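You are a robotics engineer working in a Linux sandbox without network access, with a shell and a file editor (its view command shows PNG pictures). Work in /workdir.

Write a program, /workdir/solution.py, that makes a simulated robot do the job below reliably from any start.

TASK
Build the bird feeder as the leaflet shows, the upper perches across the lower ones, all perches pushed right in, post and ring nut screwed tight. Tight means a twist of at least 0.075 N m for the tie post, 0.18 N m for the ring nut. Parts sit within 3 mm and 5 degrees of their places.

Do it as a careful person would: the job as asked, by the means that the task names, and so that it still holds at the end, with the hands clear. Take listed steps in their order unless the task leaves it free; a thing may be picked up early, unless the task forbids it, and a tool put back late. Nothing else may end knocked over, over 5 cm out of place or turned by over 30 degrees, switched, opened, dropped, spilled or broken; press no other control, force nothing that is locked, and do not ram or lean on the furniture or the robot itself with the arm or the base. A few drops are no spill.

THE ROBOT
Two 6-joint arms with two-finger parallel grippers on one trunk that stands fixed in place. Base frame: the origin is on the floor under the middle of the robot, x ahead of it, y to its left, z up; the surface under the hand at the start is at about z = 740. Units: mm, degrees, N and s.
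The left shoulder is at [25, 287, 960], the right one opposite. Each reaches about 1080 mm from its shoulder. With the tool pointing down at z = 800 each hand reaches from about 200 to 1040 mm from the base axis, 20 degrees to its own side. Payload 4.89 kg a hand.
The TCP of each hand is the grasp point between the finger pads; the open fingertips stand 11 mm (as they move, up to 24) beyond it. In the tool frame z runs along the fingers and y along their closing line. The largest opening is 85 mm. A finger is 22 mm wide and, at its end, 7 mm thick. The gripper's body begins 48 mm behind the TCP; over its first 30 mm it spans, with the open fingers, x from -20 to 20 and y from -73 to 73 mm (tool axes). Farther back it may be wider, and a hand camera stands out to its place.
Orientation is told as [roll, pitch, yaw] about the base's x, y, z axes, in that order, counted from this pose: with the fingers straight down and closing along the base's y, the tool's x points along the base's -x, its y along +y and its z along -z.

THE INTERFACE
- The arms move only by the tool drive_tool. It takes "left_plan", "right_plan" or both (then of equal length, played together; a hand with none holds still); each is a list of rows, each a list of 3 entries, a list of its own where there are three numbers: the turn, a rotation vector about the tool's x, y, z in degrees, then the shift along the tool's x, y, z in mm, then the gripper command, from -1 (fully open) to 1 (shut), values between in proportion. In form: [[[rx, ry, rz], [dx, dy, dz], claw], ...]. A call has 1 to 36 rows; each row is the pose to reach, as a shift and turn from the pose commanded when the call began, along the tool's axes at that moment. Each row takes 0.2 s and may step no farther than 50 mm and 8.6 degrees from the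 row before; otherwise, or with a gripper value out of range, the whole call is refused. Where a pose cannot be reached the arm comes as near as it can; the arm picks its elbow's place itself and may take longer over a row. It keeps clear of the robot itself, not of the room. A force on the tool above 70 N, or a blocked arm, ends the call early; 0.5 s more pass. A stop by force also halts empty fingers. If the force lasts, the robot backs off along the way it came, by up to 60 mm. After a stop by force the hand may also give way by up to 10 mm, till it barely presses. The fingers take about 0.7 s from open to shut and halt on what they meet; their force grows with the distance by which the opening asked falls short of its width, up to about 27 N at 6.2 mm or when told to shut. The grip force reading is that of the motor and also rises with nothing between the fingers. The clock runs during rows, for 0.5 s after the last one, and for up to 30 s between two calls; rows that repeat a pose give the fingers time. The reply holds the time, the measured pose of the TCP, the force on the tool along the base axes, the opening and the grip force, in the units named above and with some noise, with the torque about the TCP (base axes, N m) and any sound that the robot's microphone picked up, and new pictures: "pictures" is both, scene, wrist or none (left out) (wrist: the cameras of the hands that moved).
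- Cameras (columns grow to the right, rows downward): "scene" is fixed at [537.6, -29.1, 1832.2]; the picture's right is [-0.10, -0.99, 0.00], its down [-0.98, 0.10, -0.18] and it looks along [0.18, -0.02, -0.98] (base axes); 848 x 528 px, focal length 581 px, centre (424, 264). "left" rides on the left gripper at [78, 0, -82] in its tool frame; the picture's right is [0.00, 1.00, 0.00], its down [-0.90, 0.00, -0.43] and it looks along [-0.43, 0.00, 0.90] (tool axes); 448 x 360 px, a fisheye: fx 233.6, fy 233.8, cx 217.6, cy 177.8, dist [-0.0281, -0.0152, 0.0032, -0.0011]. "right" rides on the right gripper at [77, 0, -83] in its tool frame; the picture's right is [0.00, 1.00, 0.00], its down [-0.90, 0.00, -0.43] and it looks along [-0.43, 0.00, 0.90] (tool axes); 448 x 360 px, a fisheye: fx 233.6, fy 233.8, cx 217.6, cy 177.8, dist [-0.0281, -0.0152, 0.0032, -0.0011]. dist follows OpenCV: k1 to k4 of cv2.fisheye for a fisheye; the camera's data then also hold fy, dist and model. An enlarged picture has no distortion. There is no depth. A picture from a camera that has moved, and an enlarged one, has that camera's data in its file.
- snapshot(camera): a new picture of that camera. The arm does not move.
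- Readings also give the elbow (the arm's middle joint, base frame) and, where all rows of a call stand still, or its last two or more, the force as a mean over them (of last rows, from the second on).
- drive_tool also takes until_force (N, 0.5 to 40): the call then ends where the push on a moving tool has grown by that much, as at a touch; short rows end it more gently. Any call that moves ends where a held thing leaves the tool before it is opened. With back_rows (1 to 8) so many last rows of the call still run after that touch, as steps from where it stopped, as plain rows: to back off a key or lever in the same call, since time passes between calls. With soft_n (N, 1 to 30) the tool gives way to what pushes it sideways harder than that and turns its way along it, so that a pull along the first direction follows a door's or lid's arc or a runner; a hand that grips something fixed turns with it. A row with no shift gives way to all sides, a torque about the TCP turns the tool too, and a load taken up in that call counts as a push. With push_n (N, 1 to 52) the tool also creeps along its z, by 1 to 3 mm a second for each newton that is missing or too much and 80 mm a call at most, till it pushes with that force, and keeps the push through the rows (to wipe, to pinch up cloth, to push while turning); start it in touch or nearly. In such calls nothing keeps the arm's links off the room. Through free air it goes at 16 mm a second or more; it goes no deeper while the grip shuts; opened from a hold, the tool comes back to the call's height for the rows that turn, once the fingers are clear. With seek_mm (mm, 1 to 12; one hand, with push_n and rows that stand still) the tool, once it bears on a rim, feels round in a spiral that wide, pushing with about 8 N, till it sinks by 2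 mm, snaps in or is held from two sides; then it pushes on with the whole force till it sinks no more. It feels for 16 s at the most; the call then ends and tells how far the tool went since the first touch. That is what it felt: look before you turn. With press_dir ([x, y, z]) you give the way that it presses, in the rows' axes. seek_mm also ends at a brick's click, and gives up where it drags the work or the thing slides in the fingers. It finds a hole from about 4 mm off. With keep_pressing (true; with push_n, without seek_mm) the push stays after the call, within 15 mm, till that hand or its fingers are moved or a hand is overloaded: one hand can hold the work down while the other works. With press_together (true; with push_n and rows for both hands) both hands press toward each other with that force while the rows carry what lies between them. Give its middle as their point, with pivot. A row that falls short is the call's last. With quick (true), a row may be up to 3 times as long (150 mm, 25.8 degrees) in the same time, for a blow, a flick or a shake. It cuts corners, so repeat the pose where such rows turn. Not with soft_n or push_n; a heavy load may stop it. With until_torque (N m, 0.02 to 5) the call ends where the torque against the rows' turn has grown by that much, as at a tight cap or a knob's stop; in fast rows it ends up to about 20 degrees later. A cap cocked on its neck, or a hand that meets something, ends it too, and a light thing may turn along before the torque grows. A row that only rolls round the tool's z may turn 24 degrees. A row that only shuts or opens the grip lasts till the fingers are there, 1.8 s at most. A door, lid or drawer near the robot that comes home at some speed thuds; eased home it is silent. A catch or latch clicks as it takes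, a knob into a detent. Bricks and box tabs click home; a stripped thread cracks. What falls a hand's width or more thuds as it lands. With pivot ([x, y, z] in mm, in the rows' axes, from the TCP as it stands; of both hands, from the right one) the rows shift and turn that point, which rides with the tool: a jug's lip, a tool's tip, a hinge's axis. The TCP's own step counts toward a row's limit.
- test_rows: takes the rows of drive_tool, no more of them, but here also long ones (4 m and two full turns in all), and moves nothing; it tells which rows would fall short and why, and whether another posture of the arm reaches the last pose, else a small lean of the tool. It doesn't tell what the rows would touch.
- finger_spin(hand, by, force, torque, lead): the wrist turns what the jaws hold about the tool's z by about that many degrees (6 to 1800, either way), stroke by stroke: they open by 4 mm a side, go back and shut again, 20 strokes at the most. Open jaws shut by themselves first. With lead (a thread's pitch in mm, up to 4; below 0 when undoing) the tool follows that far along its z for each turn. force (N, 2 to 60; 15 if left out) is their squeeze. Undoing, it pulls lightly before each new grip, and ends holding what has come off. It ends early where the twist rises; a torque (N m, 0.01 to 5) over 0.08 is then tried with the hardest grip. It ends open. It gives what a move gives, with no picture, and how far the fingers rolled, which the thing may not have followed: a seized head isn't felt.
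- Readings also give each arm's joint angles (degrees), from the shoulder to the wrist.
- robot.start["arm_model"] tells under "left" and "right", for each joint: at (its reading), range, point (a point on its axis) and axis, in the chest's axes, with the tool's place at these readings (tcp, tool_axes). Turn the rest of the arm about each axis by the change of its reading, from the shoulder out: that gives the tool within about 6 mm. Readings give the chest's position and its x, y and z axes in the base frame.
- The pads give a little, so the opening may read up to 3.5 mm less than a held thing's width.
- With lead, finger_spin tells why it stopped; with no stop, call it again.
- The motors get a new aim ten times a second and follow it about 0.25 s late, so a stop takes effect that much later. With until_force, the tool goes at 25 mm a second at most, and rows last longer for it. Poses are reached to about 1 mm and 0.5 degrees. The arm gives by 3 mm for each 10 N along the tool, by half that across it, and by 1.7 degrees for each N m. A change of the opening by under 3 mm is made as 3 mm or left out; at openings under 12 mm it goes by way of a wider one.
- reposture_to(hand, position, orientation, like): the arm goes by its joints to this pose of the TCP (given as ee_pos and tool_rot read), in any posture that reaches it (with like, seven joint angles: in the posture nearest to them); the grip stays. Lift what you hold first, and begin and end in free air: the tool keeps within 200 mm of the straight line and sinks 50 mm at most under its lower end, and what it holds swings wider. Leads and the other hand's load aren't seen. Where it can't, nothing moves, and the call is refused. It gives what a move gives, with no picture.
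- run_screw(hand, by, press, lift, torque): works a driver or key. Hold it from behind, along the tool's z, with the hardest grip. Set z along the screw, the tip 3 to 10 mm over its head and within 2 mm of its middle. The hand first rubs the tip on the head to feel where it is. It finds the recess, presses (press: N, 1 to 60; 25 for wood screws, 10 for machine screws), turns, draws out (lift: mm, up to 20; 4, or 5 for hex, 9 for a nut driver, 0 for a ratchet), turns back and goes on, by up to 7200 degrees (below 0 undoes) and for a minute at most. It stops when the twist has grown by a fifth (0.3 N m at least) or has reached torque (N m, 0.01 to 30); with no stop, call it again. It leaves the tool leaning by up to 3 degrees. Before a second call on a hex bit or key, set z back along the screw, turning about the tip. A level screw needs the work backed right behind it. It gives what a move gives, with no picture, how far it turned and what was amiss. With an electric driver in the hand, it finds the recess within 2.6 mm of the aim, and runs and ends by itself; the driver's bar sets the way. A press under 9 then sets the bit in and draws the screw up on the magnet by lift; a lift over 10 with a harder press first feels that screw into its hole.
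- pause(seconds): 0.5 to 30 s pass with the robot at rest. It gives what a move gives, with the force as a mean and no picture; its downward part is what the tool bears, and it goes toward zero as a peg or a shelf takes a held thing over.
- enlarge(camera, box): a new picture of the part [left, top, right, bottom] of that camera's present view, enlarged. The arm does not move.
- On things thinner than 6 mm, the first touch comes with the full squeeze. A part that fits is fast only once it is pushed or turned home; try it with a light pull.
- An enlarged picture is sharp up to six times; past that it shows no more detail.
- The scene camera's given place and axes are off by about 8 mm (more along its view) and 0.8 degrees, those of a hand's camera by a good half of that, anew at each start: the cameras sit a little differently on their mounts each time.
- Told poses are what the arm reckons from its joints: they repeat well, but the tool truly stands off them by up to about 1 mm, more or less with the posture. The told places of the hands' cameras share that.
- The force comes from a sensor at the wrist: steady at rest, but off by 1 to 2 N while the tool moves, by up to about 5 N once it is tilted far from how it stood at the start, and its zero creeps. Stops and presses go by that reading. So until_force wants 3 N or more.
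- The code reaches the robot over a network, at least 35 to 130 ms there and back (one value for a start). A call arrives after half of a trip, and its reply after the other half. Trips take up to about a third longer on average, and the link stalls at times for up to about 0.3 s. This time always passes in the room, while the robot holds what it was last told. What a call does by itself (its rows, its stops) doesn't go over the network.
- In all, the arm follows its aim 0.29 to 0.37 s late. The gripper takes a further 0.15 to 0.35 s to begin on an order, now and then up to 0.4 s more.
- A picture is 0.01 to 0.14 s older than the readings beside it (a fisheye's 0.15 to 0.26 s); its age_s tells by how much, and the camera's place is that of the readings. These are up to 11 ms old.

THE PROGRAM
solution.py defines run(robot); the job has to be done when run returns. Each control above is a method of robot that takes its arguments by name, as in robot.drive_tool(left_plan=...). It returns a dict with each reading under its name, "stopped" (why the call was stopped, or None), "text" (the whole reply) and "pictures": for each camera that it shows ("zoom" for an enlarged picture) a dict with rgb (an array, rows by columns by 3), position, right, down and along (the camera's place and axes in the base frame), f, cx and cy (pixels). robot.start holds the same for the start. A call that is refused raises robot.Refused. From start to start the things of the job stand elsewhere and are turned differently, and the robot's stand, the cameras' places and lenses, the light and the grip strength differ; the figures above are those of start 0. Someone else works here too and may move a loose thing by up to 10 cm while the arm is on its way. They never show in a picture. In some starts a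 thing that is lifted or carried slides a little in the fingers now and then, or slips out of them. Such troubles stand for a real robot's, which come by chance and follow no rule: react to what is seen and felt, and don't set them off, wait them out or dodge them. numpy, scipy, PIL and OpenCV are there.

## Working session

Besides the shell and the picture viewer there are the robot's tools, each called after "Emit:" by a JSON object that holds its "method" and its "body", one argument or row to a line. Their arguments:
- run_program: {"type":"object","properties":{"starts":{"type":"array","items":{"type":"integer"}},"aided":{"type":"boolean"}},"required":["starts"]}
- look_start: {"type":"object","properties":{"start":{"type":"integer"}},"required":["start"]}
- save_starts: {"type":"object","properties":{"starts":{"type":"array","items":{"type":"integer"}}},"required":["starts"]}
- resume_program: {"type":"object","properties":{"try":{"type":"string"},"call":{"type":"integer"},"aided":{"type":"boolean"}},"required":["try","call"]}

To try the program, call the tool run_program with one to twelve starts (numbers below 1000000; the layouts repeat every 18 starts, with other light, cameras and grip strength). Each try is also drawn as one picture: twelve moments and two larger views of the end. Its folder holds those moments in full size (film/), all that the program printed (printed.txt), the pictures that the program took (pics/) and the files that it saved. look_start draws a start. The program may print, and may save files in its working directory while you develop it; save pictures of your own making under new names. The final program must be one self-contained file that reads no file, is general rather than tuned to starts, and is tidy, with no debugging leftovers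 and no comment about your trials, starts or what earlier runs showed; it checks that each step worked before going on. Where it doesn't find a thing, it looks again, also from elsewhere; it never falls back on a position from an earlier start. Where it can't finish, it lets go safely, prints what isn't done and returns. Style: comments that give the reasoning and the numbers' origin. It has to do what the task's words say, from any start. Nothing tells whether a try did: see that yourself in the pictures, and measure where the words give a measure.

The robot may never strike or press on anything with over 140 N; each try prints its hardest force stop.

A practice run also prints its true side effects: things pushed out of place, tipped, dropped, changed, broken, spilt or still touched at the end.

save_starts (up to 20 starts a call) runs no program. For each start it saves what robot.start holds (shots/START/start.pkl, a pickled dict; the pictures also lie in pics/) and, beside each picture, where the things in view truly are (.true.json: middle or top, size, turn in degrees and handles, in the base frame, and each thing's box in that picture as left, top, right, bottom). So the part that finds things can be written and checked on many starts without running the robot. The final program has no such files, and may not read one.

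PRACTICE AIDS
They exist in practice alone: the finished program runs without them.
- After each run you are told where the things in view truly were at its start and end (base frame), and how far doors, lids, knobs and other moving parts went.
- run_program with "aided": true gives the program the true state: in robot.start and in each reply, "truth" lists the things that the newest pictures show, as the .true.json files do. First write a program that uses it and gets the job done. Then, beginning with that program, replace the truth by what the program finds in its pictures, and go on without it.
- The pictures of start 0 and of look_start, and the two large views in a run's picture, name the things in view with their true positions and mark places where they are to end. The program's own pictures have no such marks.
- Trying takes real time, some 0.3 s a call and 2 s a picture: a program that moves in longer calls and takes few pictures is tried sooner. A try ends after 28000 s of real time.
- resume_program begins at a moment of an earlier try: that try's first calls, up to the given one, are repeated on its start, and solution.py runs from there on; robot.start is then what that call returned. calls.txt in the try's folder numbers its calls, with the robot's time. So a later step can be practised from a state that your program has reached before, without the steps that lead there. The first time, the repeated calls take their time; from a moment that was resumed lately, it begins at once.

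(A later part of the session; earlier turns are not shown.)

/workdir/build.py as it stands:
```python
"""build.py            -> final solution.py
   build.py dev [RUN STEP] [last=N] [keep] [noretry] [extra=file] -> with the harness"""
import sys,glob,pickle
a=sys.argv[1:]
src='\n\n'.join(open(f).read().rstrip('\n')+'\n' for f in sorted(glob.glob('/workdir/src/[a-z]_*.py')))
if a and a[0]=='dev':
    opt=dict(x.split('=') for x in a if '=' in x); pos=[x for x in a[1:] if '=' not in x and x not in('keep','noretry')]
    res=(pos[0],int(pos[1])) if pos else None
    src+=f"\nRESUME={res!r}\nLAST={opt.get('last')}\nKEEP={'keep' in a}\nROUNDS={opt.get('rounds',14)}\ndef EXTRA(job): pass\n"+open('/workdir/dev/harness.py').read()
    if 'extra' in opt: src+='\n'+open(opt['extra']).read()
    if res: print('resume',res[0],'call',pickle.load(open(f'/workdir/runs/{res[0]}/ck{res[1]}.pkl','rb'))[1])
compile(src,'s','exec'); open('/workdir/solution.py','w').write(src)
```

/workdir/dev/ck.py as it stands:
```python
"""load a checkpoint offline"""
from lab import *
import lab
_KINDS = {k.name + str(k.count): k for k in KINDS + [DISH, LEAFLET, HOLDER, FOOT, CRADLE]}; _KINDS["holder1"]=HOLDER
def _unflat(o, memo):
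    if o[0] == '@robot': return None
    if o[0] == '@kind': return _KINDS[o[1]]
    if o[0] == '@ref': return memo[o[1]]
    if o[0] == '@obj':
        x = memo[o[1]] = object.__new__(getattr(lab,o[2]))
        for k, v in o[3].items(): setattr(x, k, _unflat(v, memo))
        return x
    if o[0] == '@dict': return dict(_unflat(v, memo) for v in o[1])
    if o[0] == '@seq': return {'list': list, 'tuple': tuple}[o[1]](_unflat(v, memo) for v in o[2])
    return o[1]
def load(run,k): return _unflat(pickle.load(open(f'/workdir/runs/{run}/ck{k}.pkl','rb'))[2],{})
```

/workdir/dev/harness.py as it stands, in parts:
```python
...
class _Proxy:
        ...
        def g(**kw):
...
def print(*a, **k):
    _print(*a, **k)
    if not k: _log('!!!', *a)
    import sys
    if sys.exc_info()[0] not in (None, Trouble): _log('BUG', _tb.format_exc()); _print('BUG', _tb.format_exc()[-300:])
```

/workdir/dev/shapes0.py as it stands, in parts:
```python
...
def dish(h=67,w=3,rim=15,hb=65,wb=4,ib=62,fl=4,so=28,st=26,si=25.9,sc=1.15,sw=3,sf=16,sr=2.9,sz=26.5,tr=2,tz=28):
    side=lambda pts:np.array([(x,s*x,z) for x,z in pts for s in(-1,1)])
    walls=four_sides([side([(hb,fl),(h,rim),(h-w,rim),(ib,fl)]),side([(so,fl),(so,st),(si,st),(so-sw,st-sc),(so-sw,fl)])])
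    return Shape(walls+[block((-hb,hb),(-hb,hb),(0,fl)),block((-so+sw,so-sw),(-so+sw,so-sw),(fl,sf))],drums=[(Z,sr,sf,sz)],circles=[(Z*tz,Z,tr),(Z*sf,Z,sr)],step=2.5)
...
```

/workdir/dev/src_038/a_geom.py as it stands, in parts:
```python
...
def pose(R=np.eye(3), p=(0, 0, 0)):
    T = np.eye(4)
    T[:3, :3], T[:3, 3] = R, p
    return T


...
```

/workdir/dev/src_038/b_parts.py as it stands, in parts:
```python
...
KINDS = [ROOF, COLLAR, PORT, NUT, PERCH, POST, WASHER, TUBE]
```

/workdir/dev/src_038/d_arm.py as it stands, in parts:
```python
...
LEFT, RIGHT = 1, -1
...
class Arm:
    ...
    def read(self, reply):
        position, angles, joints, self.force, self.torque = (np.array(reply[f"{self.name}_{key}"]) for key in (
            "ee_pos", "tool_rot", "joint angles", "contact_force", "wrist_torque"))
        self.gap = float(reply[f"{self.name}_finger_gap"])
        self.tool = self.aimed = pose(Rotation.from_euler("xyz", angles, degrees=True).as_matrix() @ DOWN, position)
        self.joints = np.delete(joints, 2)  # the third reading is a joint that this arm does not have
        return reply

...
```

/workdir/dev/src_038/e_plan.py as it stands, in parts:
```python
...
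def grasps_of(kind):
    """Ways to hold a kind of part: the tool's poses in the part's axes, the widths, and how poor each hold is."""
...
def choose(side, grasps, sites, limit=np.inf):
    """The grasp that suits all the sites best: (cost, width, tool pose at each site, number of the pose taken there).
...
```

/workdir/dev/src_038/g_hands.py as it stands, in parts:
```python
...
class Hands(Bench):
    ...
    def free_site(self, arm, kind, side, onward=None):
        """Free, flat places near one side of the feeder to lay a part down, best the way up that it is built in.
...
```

Emit:
{"method": "run_program", "body": {
  "starts": [165,166,167,168],
  "aided": true
}}

```text
start 165: the program crashed; ended at 365 s after 255 calls; force stops 0; side effects: none; picture: runs/039_start165/film.png
truly, at the start (base frame, mm): seed dish middle [805.0, 1.0, 754.0], turned -91.0 degrees; port collar middle [926.0, 395.0, 776.0], turned 50.0 degrees; feeding port middle [686.0, 369.0, 763.0], turned -108.0 degrees; perch middle [667.0, -194.0, 762.0], turned -84.0 degrees; feeding port middle [755.0, 207.0, 763.0], turned -26.0 degrees; perch middle [709.0, -190.0, 762.0], turned -84.0 degrees; seed tube middle [744.0, 306.0, 769.0], turned -94.0 degrees; port collar middle [932.0, 210.0, 777.0], turned -13.0 degrees; feeding port middle [642.0, 290.0, 763.0], turned 81.0 degrees; perch middle [751.0, -185.0, 762.0], turned -84.0 degrees; feeding port middle [671.0, 410.0, 763.0], turned 92.0 degrees; perch middle [793.0, -181.0, 762.0], turned -84.0 degrees; seed tube middle [662.0, 127.0, 760.0], turned -171.0 degrees; feeder roof middle [911.0, -270.0, 767.0], turned -160.0 degrees; rain washer middle [717.0, -332.0, 753.0], turned 76.0 degrees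; tie post middle [784.0, -342.0, 866.0], turned -84.0 degrees
truly, at the end (base frame, mm): seed dish middle [701.0, -9.0, 754.0], turned -90.0 degrees; port collar middle [926.0, 395.0, 776.0], turned 50.0 degrees; feeding port middle [686.0, 369.0, 763.0], turned -108.0 degrees; perch middle [666.0, -194.0, 762.0], turned -84.0 degrees; feeding port middle [755.0, 207.0, 763.0], turned -26.0 degrees; perch middle [709.0, -190.0, 762.0], turned -83.0 degrees; seed tube middle [744.0, 306.0, 769.0], turned -94.0 degrees; port collar middle [932.0, 210.0, 777.0], turned -13.0 degrees; feeding port middle [642.0, 290.0, 763.0], turned 81.0 degrees; perch middle [875.0, 164.0, 750.0], turned 62.0 degrees; feeding port middle [671.0, 410.0, 763.0], turned 92.0 degrees; perch middle [793.0, -178.0, 762.0], turned -84.0 degrees; seed tube middle [835.0, -197.0, 774.0], turned -176.0 degrees; feeder roof middle [911.0, -270.0, 767.0], turned -160.0 degrees; rain washer middle [682.0, -198.0, 753.0], turned 29.0 degrees; tie post middle [784.0, -342.0, 866.0], turned -84.0 degrees
DROP perch h260 at [773. 111.] front 576.0 -> [[102.0, 53.0, 750.0]]
DROP tube h85 at [ 827. -142.] front 576.0 -> [[8.0, -55.0, 774.0]]
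DROP washer h85 at [ 703. -165.] front 576.0 -> [[-21.0, -33.0, 753.0]]
trouble the ring nut slipped out of the left hand
Traceback (most recent call last):
  File "solution.py", line 2347, in run
    EXTRA(job)
    ~~~~~^^^^^
  File "solution.py", line 2395, in EXTRA
    if n in (3, 7, 12): over()
                        ~~~~^^
  File "solution.py", line 2369, in over
    job.surveys = 0; ps = job.overviews(); out.append(dict(pics=[_dump(p) for p in ps], truth=_truth(job), job=_flat(job, {}))); _pk.dump(out, open('drops.pkl', 'wb'))
                                                                                                                                 ~~~~~~~~^^^^^^^^^^^^^^^^^^^^^^^^^^^^^^
_pickle.PicklingError: Can't pickle <class '<run_path>.Kind'>: import of module '<run_path>' failed

start 166: the program did not end by itself; ended at 290 s after 176 calls; force stops 0; side effects: none; picture: runs/039_start166/film.png
truly, at the start (base frame, mm): seed dish middle [791.0, 7.0, 754.0], turned -73.0 degrees; port collar middle [956.0, 430.0, 772.0], turned 99.0 degrees; feeding port middle [789.0, 361.0, 763.0], turned 67.0 degrees; perch middle [663.0, -172.0, 762.0], turned -90.0 degrees; feeding port middle [652.0, 308.0, 763.0], turned -135.0 degrees; perch middle [705.0, -172.0, 762.0], turned -90.0 degrees; seed tube middle [759.0, 432.0, 769.0], turned -145.0 degrees; port collar middle [922.0, 254.0, 778.0], turned -179.0 degrees; feeding port middle [681.0, 253.0, 763.0], turned -61.0 degrees; perch middle [747.0, -172.0, 762.0], turned -90.0 degrees; feeding port middle [828.0, 270.0, 763.0], turned -114.0 degrees; perch middle [789.0, -173.0, 762.0], turned -90.0 degrees; seed tube middle [755.0, 242.0, 769.0], turned 21.0 degrees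; feeder roof middle [916.0, -293.0, 767.0], turned -173.0 degrees; rain washer middle [662.0, -346.0, 753.0], turned -77.0 degrees; tie post middle [762.0, -332.0, 866.0], turned -90.0 degrees
truly, at the end (base frame, mm): seed dish middle [688.0, 13.0, 754.0], turned -90.0 degrees; port collar middle [956.0, 430.0, 772.0], turned 99.0 degrees; feeding port middle [789.0, 361.0, 763.0], turned 67.0 degrees; perch middle [715.0, 169.0, 746.0], turned -90.0 degrees; feeding port middle [652.0, 308.0, 763.0], turned -135.0 degrees; perch middle [705.0, -172.0, 762.0], turned -88.0 degrees; seed tube middle [759.0, 432.0, 769.0], turned -145.0 degrees; port collar middle [922.0, 254.0, 778.0], turned -179.0 degrees; feeding port middle [681.0, 253.0, 763.0], turned -61.0 degrees; perch middle [747.0, -172.0, 762.0], turned -92.0 degrees; feeding port middle [828.0, 270.0, 763.0], turned -114.0 degrees; perch middle [789.0, -173.0, 762.0], turned -90.0 degrees; seed tube middle [785.0, -269.0, 769.0], turned 23.0 degrees; feeder roof middle [916.0, -293.0, 767.0], turned -173.0 degrees; rain washer middle [746.0, -105.0, 753.0], turned -80.0 degrees; tie post middle [762.0, -332.0, 866.0], turned -90.0 degrees
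DROP perch h260 at [711. 118.] front 576.0 -> [[4.0, 51.0, 746.0]]
DROP tube h260 at [ 721. -138.] front 576.0 -> [[64.0, -131.0, 769.0]]
DROP washer h85 at [751.   4.] front 576.0 -> [[-5.0, -109.0, 753.0]]

start 167: the program did not end by itself; ended at 273 s after 173 calls; force stops 0; side effects: none; picture: runs/039_start167/film.png
truly, at the start (base frame, mm): seed dish middle [795.0, -15.0, 754.0], turned -114.0 degrees; port collar middle [839.0, 302.0, 781.0], turned 157.0 degrees; feeding port middle [647.0, 288.0, 763.0], turned -6.0 degrees; perch middle [670.0, -218.0, 762.0], turned -90.0 degrees; feeding port middle [764.0, 382.0, 763.0], turned -33.0 degrees; perch middle [712.0, -218.0, 762.0], turned -90.0 degrees; seed tube middle [672.0, 388.0, 769.0], turned -18.0 degrees; port collar middle [879.0, 168.0, 781.0], turned 40.0 degrees; feeding port middle [705.0, 209.0, 763.0], turned 27.0 degrees; perch middle [754.0, -218.0, 762.0], turned -90.0 degrees; feeding port middle [776.0, 178.0, 763.0], turned 24.0 degrees; perch middle [796.0, -218.0, 762.0], turned -90.0 degrees; seed tube middle [658.0, 87.0, 760.0], turned 176.0 degrees; feeder roof middle [911.0, -324.0, 767.0], turned -33.0 degrees; rain washer middle [709.0, -296.0, 753.0], turned 81.0 degrees; tie post middle [770.0, -378.0, 866.0], turned -90.0 degrees
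truly, at the end (base frame, mm): seed dish middle [775.0, -36.0, 754.0], turned -90.0 degrees; port collar middle [839.0, 302.0, 781.0], turned 157.0 degrees; feeding port middle [647.0, 288.0, 763.0], turned -6.0 degrees; perch middle [790.0, 84.0, 746.0], turned -87.0 degrees; feeding port middle [764.0, 382.0, 763.0], turned -33.0 degrees; perch middle [711.0, -205.0, 762.0], turned -77.0 degrees; seed tube middle [672.0, 388.0, 769.0], turned -18.0 degrees; port collar middle [879.0, 168.0, 781.0], turned 40.0 degrees; feeding port middle [705.0, 209.0, 763.0], turned 27.0 degrees; perch middle [754.0, -218.0, 762.0], turned -92.0 degrees; feeding port middle [776.0, 178.0, 763.0], turned 24.0 degrees; perch middle [796.0, -218.0, 762.0], turned -90.0 degrees; seed tube middle [670.0, -104.0, 768.0], turned 139.0 degrees; feeder roof middle [911.0, -324.0, 767.0], turned -33.0 degrees; rain washer middle [739.0, -177.0, 753.0], turned -114.0 degrees; tie post middle [770.0, -378.0, 866.0], turned -90.0 degrees
DROP perch h260 at [783.  47.] front 576.0 -> [[7.0, 37.0, 746.0]]
DROP tube h85 at [ 709. -160.] front 576.0 -> [[-39.0, 56.0, 768.0]]
DROP washer h260 at [ 742. -161.] front 576.0 -> [[-3.0, -16.0, 753.0]]

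start 168: the program did not end by itself; ended at 250 s after 162 calls; force stops 0; side effects: none; picture: runs/039_start168/film.png
truly, at the start (base frame, mm): seed dish middle [874.0, -126.0, 754.0], turned -97.0 degrees; port collar middle [910.0, 232.0, 781.0], turned -67.0 degrees; feeding port middle [761.0, 290.0, 763.0], turned -128.0 degrees; perch middle [721.0, -337.0, 762.0], turned -87.0 degrees; feeding port middle [844.0, 19.0, 754.0], turned -100.0 degrees; perch middle [763.0, -334.0, 762.0], turned -87.0 degrees; seed tube middle [801.0, 154.0, 769.0], turned -156.0 degrees; port collar middle [963.0, 59.0, 776.0], turned 79.0 degrees; feeding port middle [833.0, 271.0, 763.0], turned 22.0 degrees; perch middle [805.0, -332.0, 762.0], turned -87.0 degrees; feeding port middle [699.0, 214.0, 763.0], turned -114.0 degrees; perch middle [847.0, -330.0, 762.0], turned -87.0 degrees; seed tube middle [703.0, 64.0, 769.0], turned -132.0 degrees; feeder roof middle [983.0, -424.0, 767.0], turned -16.0 degrees; rain washer middle [788.0, -478.0, 753.0], turned 112.0 degrees; tie post middle [830.0, -490.0, 866.0], turned -87.0 degrees
truly, at the end (base frame, mm): seed dish middle [710.0, -116.0, 754.0], turned -90.0 degrees; port collar middle [910.0, 232.0, 781.0], turned -67.0 degrees; feeding port middle [761.0, 290.0, 763.0], turned -128.0 degrees; perch middle [735.0, -300.0, 758.0], turned -88.0 degrees; feeding port middle [844.0, 19.0, 754.0], turned -100.0 degrees; perch middle [763.0, -334.0, 762.0], turned -87.0 degrees; seed tube middle [833.0, -219.0, 768.0], turned -156.0 degrees; port collar middle [963.0, 59.0, 776.0], turned 79.0 degrees; feeding port middle [833.0, 271.0, 763.0], turned 22.0 degrees; perch middle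 [805.0, -332.0, 762.0], turned -87.0 degrees; feeding port middle [699.0, 214.0, 763.0], turned -114.0 degrees; perch middle [847.0, -330.0, 762.0], turned -87.0 degrees; seed tube middle [703.0, 64.0, 769.0], turned -132.0 degrees; feeder roof middle [983.0, -424.0, 767.0], turned -16.0 degrees; rain washer middle [788.0, -478.0, 753.0], turned 112.0 degrees; tie post middle [830.0, -490.0, 866.0], turned -87.0 degrees
DROP perch h85 at [ 740. -242.] front 624.0 -> [[-5.0, -58.0, 758.0]]
DROP tube h85 at [ 855. -203.] front 624.0 -> [[-22.0, -16.0, 768.0]]
```

```bash
cd /workdir; sed -i 's/job=_flat(job, {})))/job=_pk.loads(_pk.dumps(_flat(job, {})))))/' dev/x_drop.py; python3 build.py dev last=1 extra=dev/x_drop.py
```

```text
(no output)
```

Emit:
{"method": "run_program", "body": {
  "starts": [165,166,169,170],
  "aided": true
}}

```text
start 165: the program ran to its end; ended at 696 s after 424 calls; force stops 0; side effects: none; picture: runs/040_start165/film.png
truly, at the start (base frame, mm): seed dish middle [805.0, 1.0, 754.0], turned -91.0 degrees; port collar middle [926.0, 395.0, 776.0], turned 50.0 degrees; feeding port middle [686.0, 369.0, 763.0], turned -108.0 degrees; perch middle [667.0, -194.0, 762.0], turned -84.0 degrees; feeding port middle [755.0, 207.0, 763.0], turned -26.0 degrees; perch middle [709.0, -190.0, 762.0], turned -84.0 degrees; seed tube middle [744.0, 306.0, 769.0], turned -94.0 degrees; port collar middle [932.0, 210.0, 777.0], turned -13.0 degrees; feeding port middle [642.0, 290.0, 763.0], turned 81.0 degrees; perch middle [751.0, -185.0, 762.0], turned -84.0 degrees; feeding port middle [671.0, 410.0, 763.0], turned 92.0 degrees; perch middle [793.0, -181.0, 762.0], turned -84.0 degrees; seed tube middle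 [662.0, 127.0, 760.0], turned -171.0 degrees; feeder roof middle [911.0, -270.0, 767.0], turned -160.0 degrees; rain washer middle [717.0, -332.0, 753.0], turned 76.0 degrees; tie post middle [784.0, -342.0, 866.0], turned -84.0 degrees
truly, at the end (base frame, mm): seed dish middle [701.0, -7.0, 754.0], turned -90.0 degrees; port collar middle [926.0, 395.0, 776.0], turned 50.0 degrees; feeding port middle [686.0, 369.0, 763.0], turned -108.0 degrees; perch middle [734.0, -162.0, 762.0], turned -104.0 degrees; feeding port middle [755.0, 209.0, 763.0], turned -19.0 degrees; perch middle [817.0, -82.0, 751.0], turned -85.0 degrees; seed tube middle [861.0, 260.0, 777.0], turned 9.0 degrees; port collar middle [761.0, 143.0, 775.0], turned -125.0 degrees; feeding port middle [706.0, 250.0, 763.0], turned 78.0 degrees; perch middle [780.0, 193.0, 757.0], turned -102.0 degrees; feeding port middle [671.0, 410.0, 763.0], turned 92.0 degrees; perch middle [793.0, -178.0, 762.0], turned -84.0 degrees; seed tube middle [838.0, -198.0, 773.0], turned -177.0 degrees; feeder roof middle [685.0, -184.0, 775.0], turned -168.0 degrees; rain washer middle [695.0, -251.0, 753.0], turned -39.0 degrees; tie post middle [844.0, 22.0, 753.0], turned -56.0 degrees
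DROP perch h260 at [773. 113.] front 576.0 -> [[14.0, 61.0, 752.0]]
DROP tube h85 at [ 827. -141.] front 576.0 -> [[6.0, -59.0, 774.0]]
DROP washer h85 at [ 703. -163.] front 576.0 -> [[-9.0, -89.0, 753.0]]
DROP ring nut h85 at [836. 146.] front 576.0 -> []
DROP perch h260 at [ 767. -130.] front 576.0 -> [[-38.0, -23.0, 759.0]]
trouble the jaws shut to 0 mm on a part of 30 mm
DROP perch h260 at [816. -78.] front 576.0 -> [[0.0, -5.0, 751.0]]
DROP tube h85 at [790. 153.] front 576.0 -> [[71.0, 107.0, 777.0]]
trouble a port is not where it was
trouble a finger met something on its way in
DROP collar h85 at [705.  84.] front 576.0 -> [[56.0, 59.0, 775.0]]
DROP roof h260 at [ 714. -128.] front 576.0 -> [[-29.0, -56.0, 776.0]]
DROP post h60 at [762.   6.] front 576.0 -> [[82.0, 16.0, 753.0]]

start 166: the program did not end by itself; ended at 285 s after 174 calls; force stops 0; side effects: bf tube1 on the floor; picture: runs/040_start166/film.png
truly, at the start (base frame, mm): seed dish middle [791.0, 7.0, 754.0], turned -73.0 degrees; port collar middle [956.0, 430.0, 772.0], turned 99.0 degrees; feeding port middle [789.0, 361.0, 763.0], turned 67.0 degrees; perch middle [663.0, -172.0, 762.0], turned -90.0 degrees; feeding port middle [652.0, 308.0, 763.0], turned -135.0 degrees; perch middle [705.0, -172.0, 762.0], turned -90.0 degrees; seed tube middle [759.0, 432.0, 769.0], turned -145.0 degrees; port collar middle [922.0, 254.0, 778.0], turned -179.0 degrees; feeding port middle [681.0, 253.0, 763.0], turned -61.0 degrees; perch middle [747.0, -172.0, 762.0], turned -90.0 degrees; feeding port middle [828.0, 270.0, 763.0], turned -114.0 degrees; perch middle [789.0, -173.0, 762.0], turned -90.0 degrees; seed tube middle [755.0, 242.0, 769.0], turned 21.0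 degrees; feeder roof middle [916.0, -293.0, 767.0], turned -173.0 degrees; rain washer middle [662.0, -346.0, 753.0], turned -77.0 degrees; tie post middle [762.0, -332.0, 866.0], turned -90.0 degrees
truly, at the end (base frame, mm): seed dish middle [688.0, 12.0, 754.0], turned -90.0 degrees; port collar middle [956.0, 430.0, 772.0], turned 99.0 degrees; feeding port middle [789.0, 361.0, 763.0], turned 67.0 degrees; perch middle [714.0, 162.0, 746.0], turned -90.0 degrees; feeding port middle [652.0, 308.0, 763.0], turned -135.0 degrees; perch middle [700.0, -184.0, 762.0], turned -138.0 degrees; seed tube middle [759.0, 432.0, 769.0], turned -145.0 degrees; port collar middle [922.0, 254.0, 778.0], turned -179.0 degrees; feeding port middle [681.0, 253.0, 763.0], turned -61.0 degrees; perch middle [748.0, -172.0, 762.0], turned -90.0 degrees; feeding port middle [828.0, 270.0, 763.0], turned -114.0 degrees; perch middle [789.0, -173.0, 762.0], turned -90.0 degrees; seed tube middle [863.0, 294.0, 28.0], turned 75.0 degrees; feeder roof middle [916.0, -293.0, 767.0], turned -173.0 degrees; rain washer middle [716.0, -41.0, 755.0], turned -146.0 degrees; tie post middle [762.0, -332.0, 866.0], turned -90.0 degrees
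DROP perch h260 at [711. 118.] front 576.0 -> [[3.0, 44.0, 746.0]]
DROP tube h260 at [ 721. -139.] front 576.0 -> [[142.0, 433.0, 28.0]]
DROP washer h85 at [751.   4.] front 576.0 -> [[-35.0, -45.0, 755.0]]

start 169: the program did not end by itself; ended at 278 s after 175 calls; force stops 0; side effects: none; picture: runs/040_start169/film.png
truly, at the start (base frame, mm): seed dish middle [841.0, -91.0, 754.0], turned -119.0 degrees; port collar middle [904.0, 322.0, 781.0], turned -173.0 degrees; feeding port middle [871.0, 264.0, 763.0], turned 92.0 degrees; perch middle [697.0, -295.0, 762.0], turned -91.0 degrees; feeding port middle [708.0, 223.0, 763.0], turned -26.0 degrees; perch middle [739.0, -296.0, 762.0], turned -91.0 degrees; seed tube middle [791.0, 282.0, 769.0], turned -122.0 degrees; port collar middle [944.0, 163.0, 781.0], turned -36.0 degrees; feeding port middle [693.0, 33.0, 754.0], turned 33.0 degrees; perch middle [781.0, -297.0, 762.0], turned -91.0 degrees; feeding port middle [829.0, 89.0, 763.0], turned 177.0 degrees; perch middle [823.0, -297.0, 762.0], turned -91.0 degrees; seed tube middle [729.0, 130.0, 769.0], turned -170.0 degrees; feeder roof middle [1056.0, -351.0, 758.0], turned 13.0 degrees; rain washer middle [831.0, -402.0, 753.0], turned 10.0 degrees; tie post middle [794.0, -456.0, 866.0], turned -91.0 degrees
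truly, at the end (base frame, mm): seed dish middle [756.0, -112.0, 754.0], turned -90.0 degrees; port collar middle [904.0, 322.0, 781.0], turned -173.0 degrees; feeding port middle [871.0, 264.0, 763.0], turned 92.0 degrees; perch middle [764.0, -291.0, 762.0], turned -91.0 degrees; feeding port middle [708.0, 223.0, 763.0], turned -26.0 degrees; perch middle [739.0, -296.0, 762.0], turned -90.0 degrees; seed tube middle [791.0, 282.0, 769.0], turned -123.0 degrees; port collar middle [944.0, 163.0, 781.0], turned -36.0 degrees; feeding port middle [693.0, 33.0, 754.0], turned 33.0 degrees; perch middle [781.0, -297.0, 762.0], turned -91.0 degrees; feeding port middle [829.0, 89.0, 763.0], turned 177.0 degrees; perch middle [821.0, -296.0, 763.0], turned -105.0 degrees; seed tube middle [844.0, -269.0, 778.0], turned 174.0 degrees; feeder roof middle [1056.0, -351.0, 758.0], turned 13.0 degrees; rain washer middle [896.0, -173.0, 750.0], turned 10.0 degrees; tie post middle [794.0, -456.0, 866.0], turned -91.0 degrees
DROP perch h260 at [ 769. -234.] front 628.0 -> [[-5.0, -57.0, 762.0]]
DROP tube h85 at [ 845. -218.] front 628.0 -> [[-1.0, -51.0, 778.0]]
DROP washer h260 at [ 816. -168.] front 628.0 -> [[80.0, -5.0, 750.0]]

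start 170: the program did not end by itself; ended at 295 s after 173 calls; force stops 0; side effects: none; picture: runs/040_start170/film.png
truly, at the start (base frame, mm): seed dish middle [763.0, -71.0, 754.0], turned -89.0 degrees; port collar middle [886.0, 324.0, 776.0], turned -106.0 degrees; feeding port middle [644.0, 179.0, 763.0], turned -133.0 degrees; perch middle [682.0, -268.0, 762.0], turned -94.0 degrees; feeding port middle [750.0, 338.0, 763.0], turned -77.0 degrees; perch middle [724.0, -271.0, 762.0], turned -94.0 degrees; seed tube middle [716.0, 98.0, 769.0], turned 74.0 degrees; port collar middle [867.0, 239.0, 781.0], turned -164.0 degrees; feeding port middle [797.0, 103.0, 763.0], turned -180.0 degrees; perch middle [766.0, -273.0, 762.0], turned -94.0 degrees; feeding port middle [799.0, 177.0, 763.0], turned -14.0 degrees; perch middle [808.0, -276.0, 762.0], turned -94.0 degrees; seed tube middle [673.0, 245.0, 769.0], turned 5.0 degrees; feeder roof middle [960.0, -379.0, 763.0], turned -69.0 degrees; rain washer middle [673.0, -455.0, 753.0], turned -40.0 degrees; tie post middle [771.0, -434.0, 866.0], turned -94.0 degrees
truly, at the end (base frame, mm): seed dish middle [669.0, -69.0, 754.0], turned -90.0 degrees; port collar middle [886.0, 324.0, 776.0], turned -106.0 degrees; feeding port middle [644.0, 179.0, 763.0], turned -133.0 degrees; perch middle [847.0, 86.0, 752.0], turned -109.0 degrees; feeding port middle [750.0, 338.0, 763.0], turned -77.0 degrees; perch middle [724.0, -271.0, 762.0], turned -94.0 degrees; seed tube middle [716.0, 98.0, 769.0], turned 74.0 degrees; port collar middle [867.0, 239.0, 781.0], turned -164.0 degrees; feeding port middle [797.0, 103.0, 763.0], turned -180.0 degrees; perch middle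 [766.0, -273.0, 762.0], turned -94.0 degrees; feeding port middle [799.0, 177.0, 763.0], turned -14.0 degrees; perch middle [808.0, -276.0, 762.0], turned -94.0 degrees; seed tube middle [809.0, -106.0, 760.0], turned 65.0 degrees; feeder roof middle [960.0, -379.0, 763.0], turned -69.0 degrees; rain washer middle [678.0, -118.0, 748.0], turned 40.0 degrees; tie post middle [771.0, -434.0, 866.0], turned -94.0 degrees
DROP perch h260 at [830.  65.] front 576.0 -> [[17.0, 21.0, 752.0]]
DROP tube h260 at [831. -83.] front 576.0 -> [[-22.0, -23.0, 760.0]]
DROP washer h260 at [690. -59.] front 576.0 -> [[-12.0, -59.0, 748.0]]
```

```bash
cd /workdir; tail -4 runs/040_start166/log.txt | cut -c1-200; tail -3 runs/040_start169/log.txt | cut -c1-200; tail -2 runs/040_start169/printed.txt; dmesg 2>/dev/null | tail -3; free -m; cat /sys/fs/cgroup/memory.max /sys/fs/cgroup/memory.events 2>/dev/null; cd dev; cat > /tmp/t1.py <<'E'
from ck import *
import resource,time
j=load('040_start166',1); j.place=j.dish.pose[:2,3]; j.laid=[]
m=lambda: resource.getrusage(0).ru_maxrss//1024
print(m())
for kind in KINDS:
    t=time.time()
    s=j.free_site(j.right,kind,RIGHT); g=grasps_of(kind)
    p=choose(RIGHT,g,[s])
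    print(kind.name,len(s.poses),len(g[0]),m(),round(time.time()-t,1))
E
python3 -c "exec(open('/tmp/t1.py').read())"
```

```text
  #170 272s r 18  p[750.4 -86.5 849.9] r[  0. -15.  29.] F[0.4 0.2 0. ] g20.4
  #171 275s r 9  p[750.7  73.9 849.8] r[  0. -15.  29.] F[ 0.7  0.6 -0.3] g34.8
  #172 278s r pause {'seconds': 3} p[750.8  73.8 849.9] r[  0. -15.  29.] F[ 0.5  0.5 -0.6] g34.8
  #173 284s r 27  p[ 349.4 -400.   979.8] r[0. 0. 0.] F[ 0.3  0.3 -0.2] g34.8
  #172 269s r 9  p[ 813.7  -95.6 1027.6] r[  0. -15. -61.] F[-0.5  0.5  0.3] g34.3 heard: thud
  #173 272s r pause {'seconds': 3} p[ 813.7  -95.6 1027.7] r[  0. -15. -61.] F[-0.6  0.6  0.3] g34.3
  #174 278s r 21  p[ 351.5 -401.   979.3] r[-0. -0.  0.] F[-0.1  0.   0. ] g34.3
DROP tube h85 at [ 845. -218.] front 628.0 -> [[-1.0, -51.0, 778.0]]
DROP washer h260 at [ 816. -168.] front 628.0 -> [[80.0, -5.0, 750.0]]
               total        used        free      shared  buff/cache   available
Mem:            3984         374        3533          13         299        3610
Swap:              0           0           0
98
roof 384 40 126 1.5
collar 384 2088 718 2.6
port 288 6596 1127 5.4
ring nut 1344 2510 3332 6.8
perch 192 2604 3332 2.0
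post 192 1155 3332 1.7
washer 384 2370 3332 1.5
tube 384 1082 3332 0.9
```

```bash
cd /workdir; wc -l src/*.py; ls; cat build.py; cat lg
```

```text
   200 src/a_geom.py
    85 src/b_parts.py
   458 src/c_vision.py
   220 src/d_arm.py
   292 src/e_plan.py
   354 src/f_bench.py
   252 src/g_hands.py
   346 src/h_job.py
    10 src/i_run.py
  2217 total
build.py
data
dev
lg
pics
runs
shots
solution.py
src
start0
tab.py
"""build.py            -> final solution.py
   build.py dev [RUN STEP] [last=N] [keep] [noretry] [extra=file] -> with the harness"""
import sys,glob,pickle
a=sys.argv[1:]
src='\n\n'.join(open(f).read().rstrip('\n')+'\n' for f in sorted(glob.glob('/workdir/src/[a-z]_*.py')))
if a and a[0]=='dev':
    opt=dict(x.split('=') for x in a if '=' in x); pos=[x for x in a[1:] if '=' not in x and x not in('keep','noretry')]
    res=(pos[0],int(pos[1])) if pos else None
    src+=f"\nRESUME={res!r}\nLAST={opt.get('last')}\nKEEP={'keep' in a}\nROUNDS={opt.get('rounds',14)}\ndef EXTRA(job): pass\n"+open('/workdir/dev/harness.py').read()
    if 'extra' in opt: src+='\n'+open(opt['extra']).read()
    if res: print('resume',res[0],'call',pickle.load(open(f'/workdir/runs/{res[0]}/ck{res[1]}.pkl','rb'))[1])
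compile(src,'s','exec'); open('/workdir/solution.py','w').write(src)
#!/bin/bash
# lg RUN FROMSTEP [TOSTEP] : compact log
d=$(ls -d /workdir/runs/$1* | head -1)
awk -v a=$2 -v b=${3:-99} '/^=== /{on=($2>=a && $2<=b)} on' $d/log.txt | sed -E 's/; the commanded pose is now the measured one//g; s/stopped in row [0-9]+ \((left|right) hand\)/STOP/; s/ +/ /g; s/\[ /[/g; s/ [0-9.]+s$//' | cut -c1-${W:-200}
```

```bash
cd /workdir; cat src/a_geom.py src/b_parts.py
```

```text
import itertools
import re
from functools import cached_property, lru_cache, partial

import cv2
import numpy as np
from scipy.optimize import least_squares
from scipy.sparse.csgraph import dijkstra
from scipy.spatial import ConvexHull, cKDTree
from scipy.spatial.transform import Rotation


class Trouble(Exception):
    """Something did not go as planned; the step is tried again after a new look."""


# ------------------------------------------------------------------ geometry
# Poses are 4x4 matrices; lengths are in mm and angles in degrees throughout.

X, Y, Z = np.eye(3)
norm = np.linalg.norm


def rot(vector):
    return cv2.Rodrigues(np.radians(np.asarray(vector, float)))[0]


def pose(R=np.eye(3), p=(0, 0, 0)):
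    T = np.eye(4)
    T[:3, :3], T[:3, 3] = R, p
    return T


def turn(vector):
    return pose(rot(vector))


def shift(vector):
    return pose(p=vector)


def motion(d):
    """The pose that six numbers stand for: a shift, then a rotation vector."""
    return pose(rot(d[3:]), d[:3])


def six(T):
    return np.r_[T[:3, 3], Rotation.from_matrix(T[:3, :3]).as_rotvec(degrees=True)]


def inv(T):
    return pose(T[:3, :3].T, -T[:3, :3].T @ T[:3, 3])


def about(frame, T):
    """The motion T, given in the axes of frame, as a motion in the axes that frame is given in."""
    return frame @ T @ inv(frame)


def apply(T, points):
    return np.asarray(points, float) @ T[:3, :3].T + T[:3, 3]


def unit(v):
    return v / np.maximum(norm(v, axis=-1, keepdims=True), 1e-9)


def angle(a, b):
    return float(np.degrees(np.arccos(np.clip(unit(a) @ unit(b), -1, 1))))


def block(xs, ys, zs):
    return np.array(list(itertools.product(xs, ys, zs)), float)


def prism(outline, axis, ends):
    return np.array([np.insert(np.array(p, float), axis, end) for p in outline for end in ends])


def mirrored(solids, axis):
    return solids + [s * (1 - 2 * np.eye(3)[axis]) for s in solids]


def four_sides(solids):
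    return [s @ rot(Z * a).T for a in (0, 90, 180, 270) for s in solids]


def circle(centre, axis, radius, n):
    """n points of a circle, and its direction at each."""
    u = np.roll(axis, 1)
    v = np.cross(axis, u)
    a = (np.arange(n)[:, None] + .5) * 2 * np.pi / n
    return centre + radius * (np.cos(a) * u + np.sin(a) * v), np.cos(a) * v - np.sin(a) * u


class Shape:
    """A union of convex solids, with points along every line that a camera can see on it.

    solids: corner lists. turned: (axis, [(height, radius), ...]) profiles of round bodies.
    circles: (centre, axis, radius) of hole rims. hoop: (centre, axis, radius, wire radius).
    members: (shape, pose) of other shapes that are part of this one.
    step: spacing of the line points. clear: the far edges show through.
    """

    def __init__(self, solids=(), turned=(), circles=(), hoop=None, members=(), step=1.5, clear=False):
        self.solids, self.clear = list(solids), clear
        circles, lines = list(circles), []

        def add(points, directions, radius=0.0):
            # With a radius, the points lie on an axis and what shows is the outline beside it.
            for r in {radius, -radius}:
                lines.append(np.c_[points, np.broadcast_to(directions, points.shape), np.full(len(points), r)])

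        for axis, profile in turned:
            circles += [(axis * h, axis, r) for h, r in profile]
            for (h0, r0), (h1, r1) in zip(profile, profile[1:]):
                if h1 > h0:
                    self.solids.append(np.vstack([circle(axis * h, axis, r, 16)[0] for h, r in ((h0, r0), (h1, r1))]))
                if r0 == r1:
                    # Long sides get no more points than short ones, or the ends would not count.
                    add(np.linspace(h0, h1, min(int((h1 - h0) / step), 40) + 3)[1:-1, None] * axis, axis, r0)
        for centre, axis, radius in circles:
            add(*circle(centre, axis, radius, max(16, int(6.3 * radius / step))))
        if hoop:
            centre, axis, radius, wire = hoop
            points, directions = circle(centre, axis, radius, 48)
            add(points, directions, wire)
            for k in range(0, 48, 6):
                self.solids.append(np.vstack([p + .9 * wire * np.array([axis, -axis, unit(p - centre), unit(centre - p)])
                                              for p in points[[k - 6, k - 3, k]]]))
        for shape, T in members:
            self.solids += [apply(T, corners) for corners in shape.solids]
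            lines.append(np.c_[apply(T, shape.points), shape.directions @ T[:3, :3].T, shape.radii][::3])
        planes = [ConvexHull(s).equations for s in self.solids]
        self.faces = [p[np.unique(p.round(4), axis=0, return_index=True)[1]] for p in planes]
        self.planes = np.vstack(self.faces)
        self.first = np.cumsum([0] + [len(f) for f in self.faces[:-1]])
        for corners, faces in zip(solids, self.faces):
            for points, direction in self._creases(corners, faces, step):
                add(points, direction)
        lines = np.vstack(lines)
        key = np.c_[lines[:, :3], np.abs(lines[:, 3:6]), lines[:, 6]].round(1)
        lines = lines[np.sort(np.unique(key, axis=0, return_index=True)[1])]
        self.points, self.directions, self.radii = lines[:, :3], lines[:, 3:6], lines[:, 6]
        self.corners = np.vstack(self.solids)
        self.middle = (self.corners.min(0) + self.corners.max(0)) / 2
        self.radius = norm(self.corners - self.middle, axis=1).max()

    def _creases(self, corners, faces, step):
        """The edges of one solid, less the stretches that are buried in a neighbour or flush with it."""
        on = np.abs(corners @ faces[:, :3].T + faces[:, 3]) < 2e-3
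        a = np.radians(np.arange(7, 360, 15))[:, None]
        for i, j in itertools.combinations(range(len(corners)), 2):
            along = corners[j] - corners[i]
            if (on[i] & on[j]).sum() >= 2 and norm(along) > step:
                n = round(norm(along) / step)
                points = corners[i] + (np.arange(n)[:, None] + .5) / n * along
                u = faces[on[i] & on[j]][0, :3]
                probes = points[:, None] + .1 * (np.cos(a) * u + np.sin(a) * np.cross(unit(along), u))
                inside = (self.distance(probes.reshape(-1, 3)) < 0).reshape(n, -1).mean(1)
                yield points[(inside != .5) & (inside < .95)], unit(along)

    @cached_property
    def skin(self):
        """Points all over the surface, for clearance checks; closer together than a finger is thick."""
        gap = 3 if self.radius < 60 else 5
        found = [self.corners, self.points[self.radii == 0]]
        for corners, faces in zip(self.solids, self.faces):
            for plane in faces:
                flat = corners[np.abs(corners @ plane[:3] + plane[3]) < 2e-3]
                u = unit(flat[1] - flat[0])
                axes = np.array([u, np.cross(plane[:3], u)])
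                spans = [np.linspace(c.min(), c.max(), int(np.ptp(c) / gap) + 2) for c in axes @ flat.T]
                points = np.array(list(itertools.product(*spans))) @ axes - plane[3] * plane[:3]
                found.append(points[(points @ faces[:, :3].T + faces[:, 3]).max(1) < 2e-3])
        points = np.vstack(found)
        points = points[self.distance(points) > -.2]
        return points[np.unique(np.round(points / gap * 1.5), axis=0, return_index=True)[1]]

    def distance(self, points):
        return np.maximum.reduceat(points @ self.planes[:, :3].T + self.planes[:, 3], self.first, axis=1).min(1)

    def hides(self, points, eye):
        """Which of the points' lines of sight pass through the shape (shrunk a hair, to spare its own edges)."""
        normals = self.planes[:, :3].T.astype(np.float32)
        depth = points.astype(np.float32) @ normals + (self.planes[:, 3] + .12).astype(np.float32)
        slope = (eye - points).astype(np.float32) @ normals + np.float32(1e-9)
        t = -depth / slope
        enter = np.maximum.reduceat(np.where(slope < 0, t, 0), self.first, axis=1)
        leave = np.minimum.reduceat(np.where(slope > 0, t, 1), self.first, axis=1)
        return (np.maximum(enter, 0) < np.minimum(leave, 1)).any(1)

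    def outline(self, eye, every=1):
        """The line points that show from the eye, with the lines' directions."""
        points, directions = self.points[::every], self.directions[::every]
        points = points + self.radii[::every, None] * unit(np.cross(directions, points - eye))
        seen = slice(None) if self.clear else ~self.hides(points, eye)
        return points[seen], directions[seen]


# --------------------------------------------------------------------- parts
# The kit's sizes, as measured in the hand cameras' pictures (to about 0.2 mm).

def dish_shape():
    def wall(section):
        return np.array([(x, side * x, z) for x, z in section for side in (-1, 1)])

    rim = wall([(64.8, 3.8), (67, 15), (64, 15), (61.1, 3.8)])
    socket = wall([(28, 3.8), (28, 26), (25.9, 26), (25, 24.9), (25, 3.8)])
    floors = [block((-64.8, 64.8), (-64.8, 64.8), (0, 3.8)), block((-25, 25), (-25, 25), (3.8, 16))]
    return Shape(four_sides([rim, socket]) + floors, turned=[(Z, [(16, 2.9), (26.5, 2.9), (28, 2)])], step=2.5)


def collar_shape():
    """Slots and perch holes face +x and -x; the lips on the plain walls enter the dish or a tube."""
    lip = np.vstack([block((-24.7, 24.7), (21.55, 24.65), (3, 61)), block((-22.55, 22.55), (21.55, 23.65), (0, 64))])
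    jamb = prism([(12, 8), (27.8, 8), (27.8, 56), (14, 56), (12, 54)], 0, (24, 28))
    plain = [block((-28, 28), (24.65, 27.8), (8, 56)), lip]
    slotted = mirrored([jamb], 1) + [block((24, 28), (-12, 12), (8, 28)), block((9, 24), (-10, 10), (8, 28))]
    return Shape(mirrored(plain, 1) + mirrored(slotted, 0), circles=[(Z * 18 + X * x, X, 5.5) for x in (-28, 28)])


def port_shape():
    """The cheeks point along +x; the collar's wall runs in the groove between the two flanges."""
    flange = [(-13.2, -13.55), (13.2, -13.55), (15, -11.75), (15, 14), (-15, 14), (-15, -11.75)]
    cheek = prism([(-2.13, -13.55), (11.8, -13.55), (11.8, 6.4), (4.8, 14), (-2.13, 14)], 1, (10.4, 13))
    return Shape([prism(flange, 0, (-12, -9.4)), prism(flange, 0, (-4.93, -2.13)),
                  block((-9.4, -4.93), (-11.72, 11.72), (-13.55, 14)), block((-2.13, 11.8), (-13, 13), (-13.55, -11)),
                  block((9.2, 11.8), (-13, 13), (-13.55, -3.5))] + mirrored([cheek], 1),
                 circles=[(X * -2.13, X, 7)], step=1)


def roof_shape():
    slopes = np.vstack([block((-58, 58), (-58, 58), (7, 9)), block((-16, 16), (-16, 16), (24,))])
    return Shape([slopes, block((-24.6, 24.6), (-24.6, 24.6), (0, 7))], turned=[(Z, [(24, 13.8), (36, 13.8)])],
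                 circles=[(Z * 36, Z, 3.4)], step=2)


def turns(axis, count):
    return [turn(axis * 360 * k / count) for k in range(count)]


class Kind:
    """One kind of part.

    alike: the turns that leave it as it is. ups: its directions that can point up when it lies loose, likeliest first.
    pinches: (closing direction, width, best place for the pads) of the ways to hold it.
    """

    def __init__(self, name, count, colour, shape, alike, ups, pinches):
        self.name, self.count, self.colour, self.shape = name, count, colour, shape
        self.alike, self.ups, self.pinches = alike, ups, pinches


ROUND = 24  # a round part is planned as if it had this many sides
DISH = Kind("dish", 1, "green", dish_shape(), turns(Z, 4), [Z], [(Y, 56, Z * 18)])
COLLAR = Kind("collar", 2, "green", collar_shape(), turns(Z, 2), [Z, Y, X, -Z], [(Y, 55.6, Z * 36), (X, 56, Z * 36)])
ROOF = Kind("roof", 1, "green", roof_shape(), turns(Z, 4), [Z, -Z], [(Y, 27.6, Z * 31)])
PORT = Kind("port", 4, "yellow", port_shape(), turns(Z, 1), [Z, X, -X, Y, -Y, -Z],
            [(Y, 26, X * 5), (Y, 30, X * -7), (Z, 27.55, np.array([-5, 0, .22])), (X, 23.8, np.array([-.1, 0, -4]))])
TUBE = Kind("tube", 2, "any", Shape(four_sides([block((24.95, 28), (-28, 28), (0, 40))]), clear=True),
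            turns(Z, 4), [Z, X], [(Y, 56, Z * 22)])
PERCH = Kind("perch", 4, "wood", Shape(turned=[(X, [(-37.5, 2.8), (-36, 4), (-20.7, 4), (-20.7, 6), (36, 6), (37.5, 4.7)])]),
             turns(X, ROUND), [Z], [(Y, 12, X * 9)])
POST = Kind("post", 1, "any", Shape(turned=[(Z, [(0, 6.5), (180, 6.5), (180, 2.9), (232.5, 2.9), (234, 2)])], step=1),
            turns(Z, ROUND), [Z, X], [(Y, 13, Z * 105)])
WASHER = Kind("washer", 1, "black", Shape(turned=[(Z, [(0, 11), (9, 11)])], circles=[(Z * 9, Z, 4.9)], step=1),
              turns(Z, ROUND), [Z, X], [(Y, 22, Z * 5)])
# On its side the nut tips over onto its ring, the more the flatter that lies.
NUT_UPS = [rot(Z * roll) @ rot(Y * tip) @ X for roll, tip in ((0, 17), (22, 15), (-22, 15), (55, 5), (-55, 5), (90, 0))] + [Z]
NUT = Kind("ring nut", 1, "yellow", Shape(turned=[(Z, [(0, 12), (12.1, 12), (17, 3)])], circles=[(Z * 0, Z, 4.55)],
                                           hoop=(Z * 26.6, X, 10.35, 2.07), step=1),
           turns(Z, ROUND), NUT_UPS, [(Y, 24, Z * 6)])
LEAFLET = Kind("leaflet", 1, "white", Shape([prism([(0, 0), (2, 0), (152, 261), (150, 261)], 1, (-210, 210))], step=6),
               turns(Z, 1), [Z], [])
# What a perch and the post are presented in, each in the axes of its part.
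CRADLE = Kind("rack", 0, "any", Shape([block((x - 4, x + 4), ys, zs) for x in (-12, 26) for ys, zs in (
    ((-21, 21), (-13, -6)), ((6, 9.6), (-6, -1)), ((-9.6, -6), (-6, -1)))]), [], [], [])
HOLDER = Kind("holder", 0, "any", Shape(turned=[(Z, [(0, 15.5), (20, 15.5)])]), [], [], [])
# The post's ends hardly show, so it is found and measured by its foot, with the holder round it.
FOOT = Kind("foot", 1, "any", Shape(turned=[(Z, [(0, 15.5), (20, 15.5), (20, 6.5), (80, 6.5)])], circles=[(Z * 20, Z, 10)]),
            turns(Z, ROUND), [Z], [])
KINDS = [ROOF, COLLAR, PORT, NUT, PERCH, POST, WASHER, TUBE]
```

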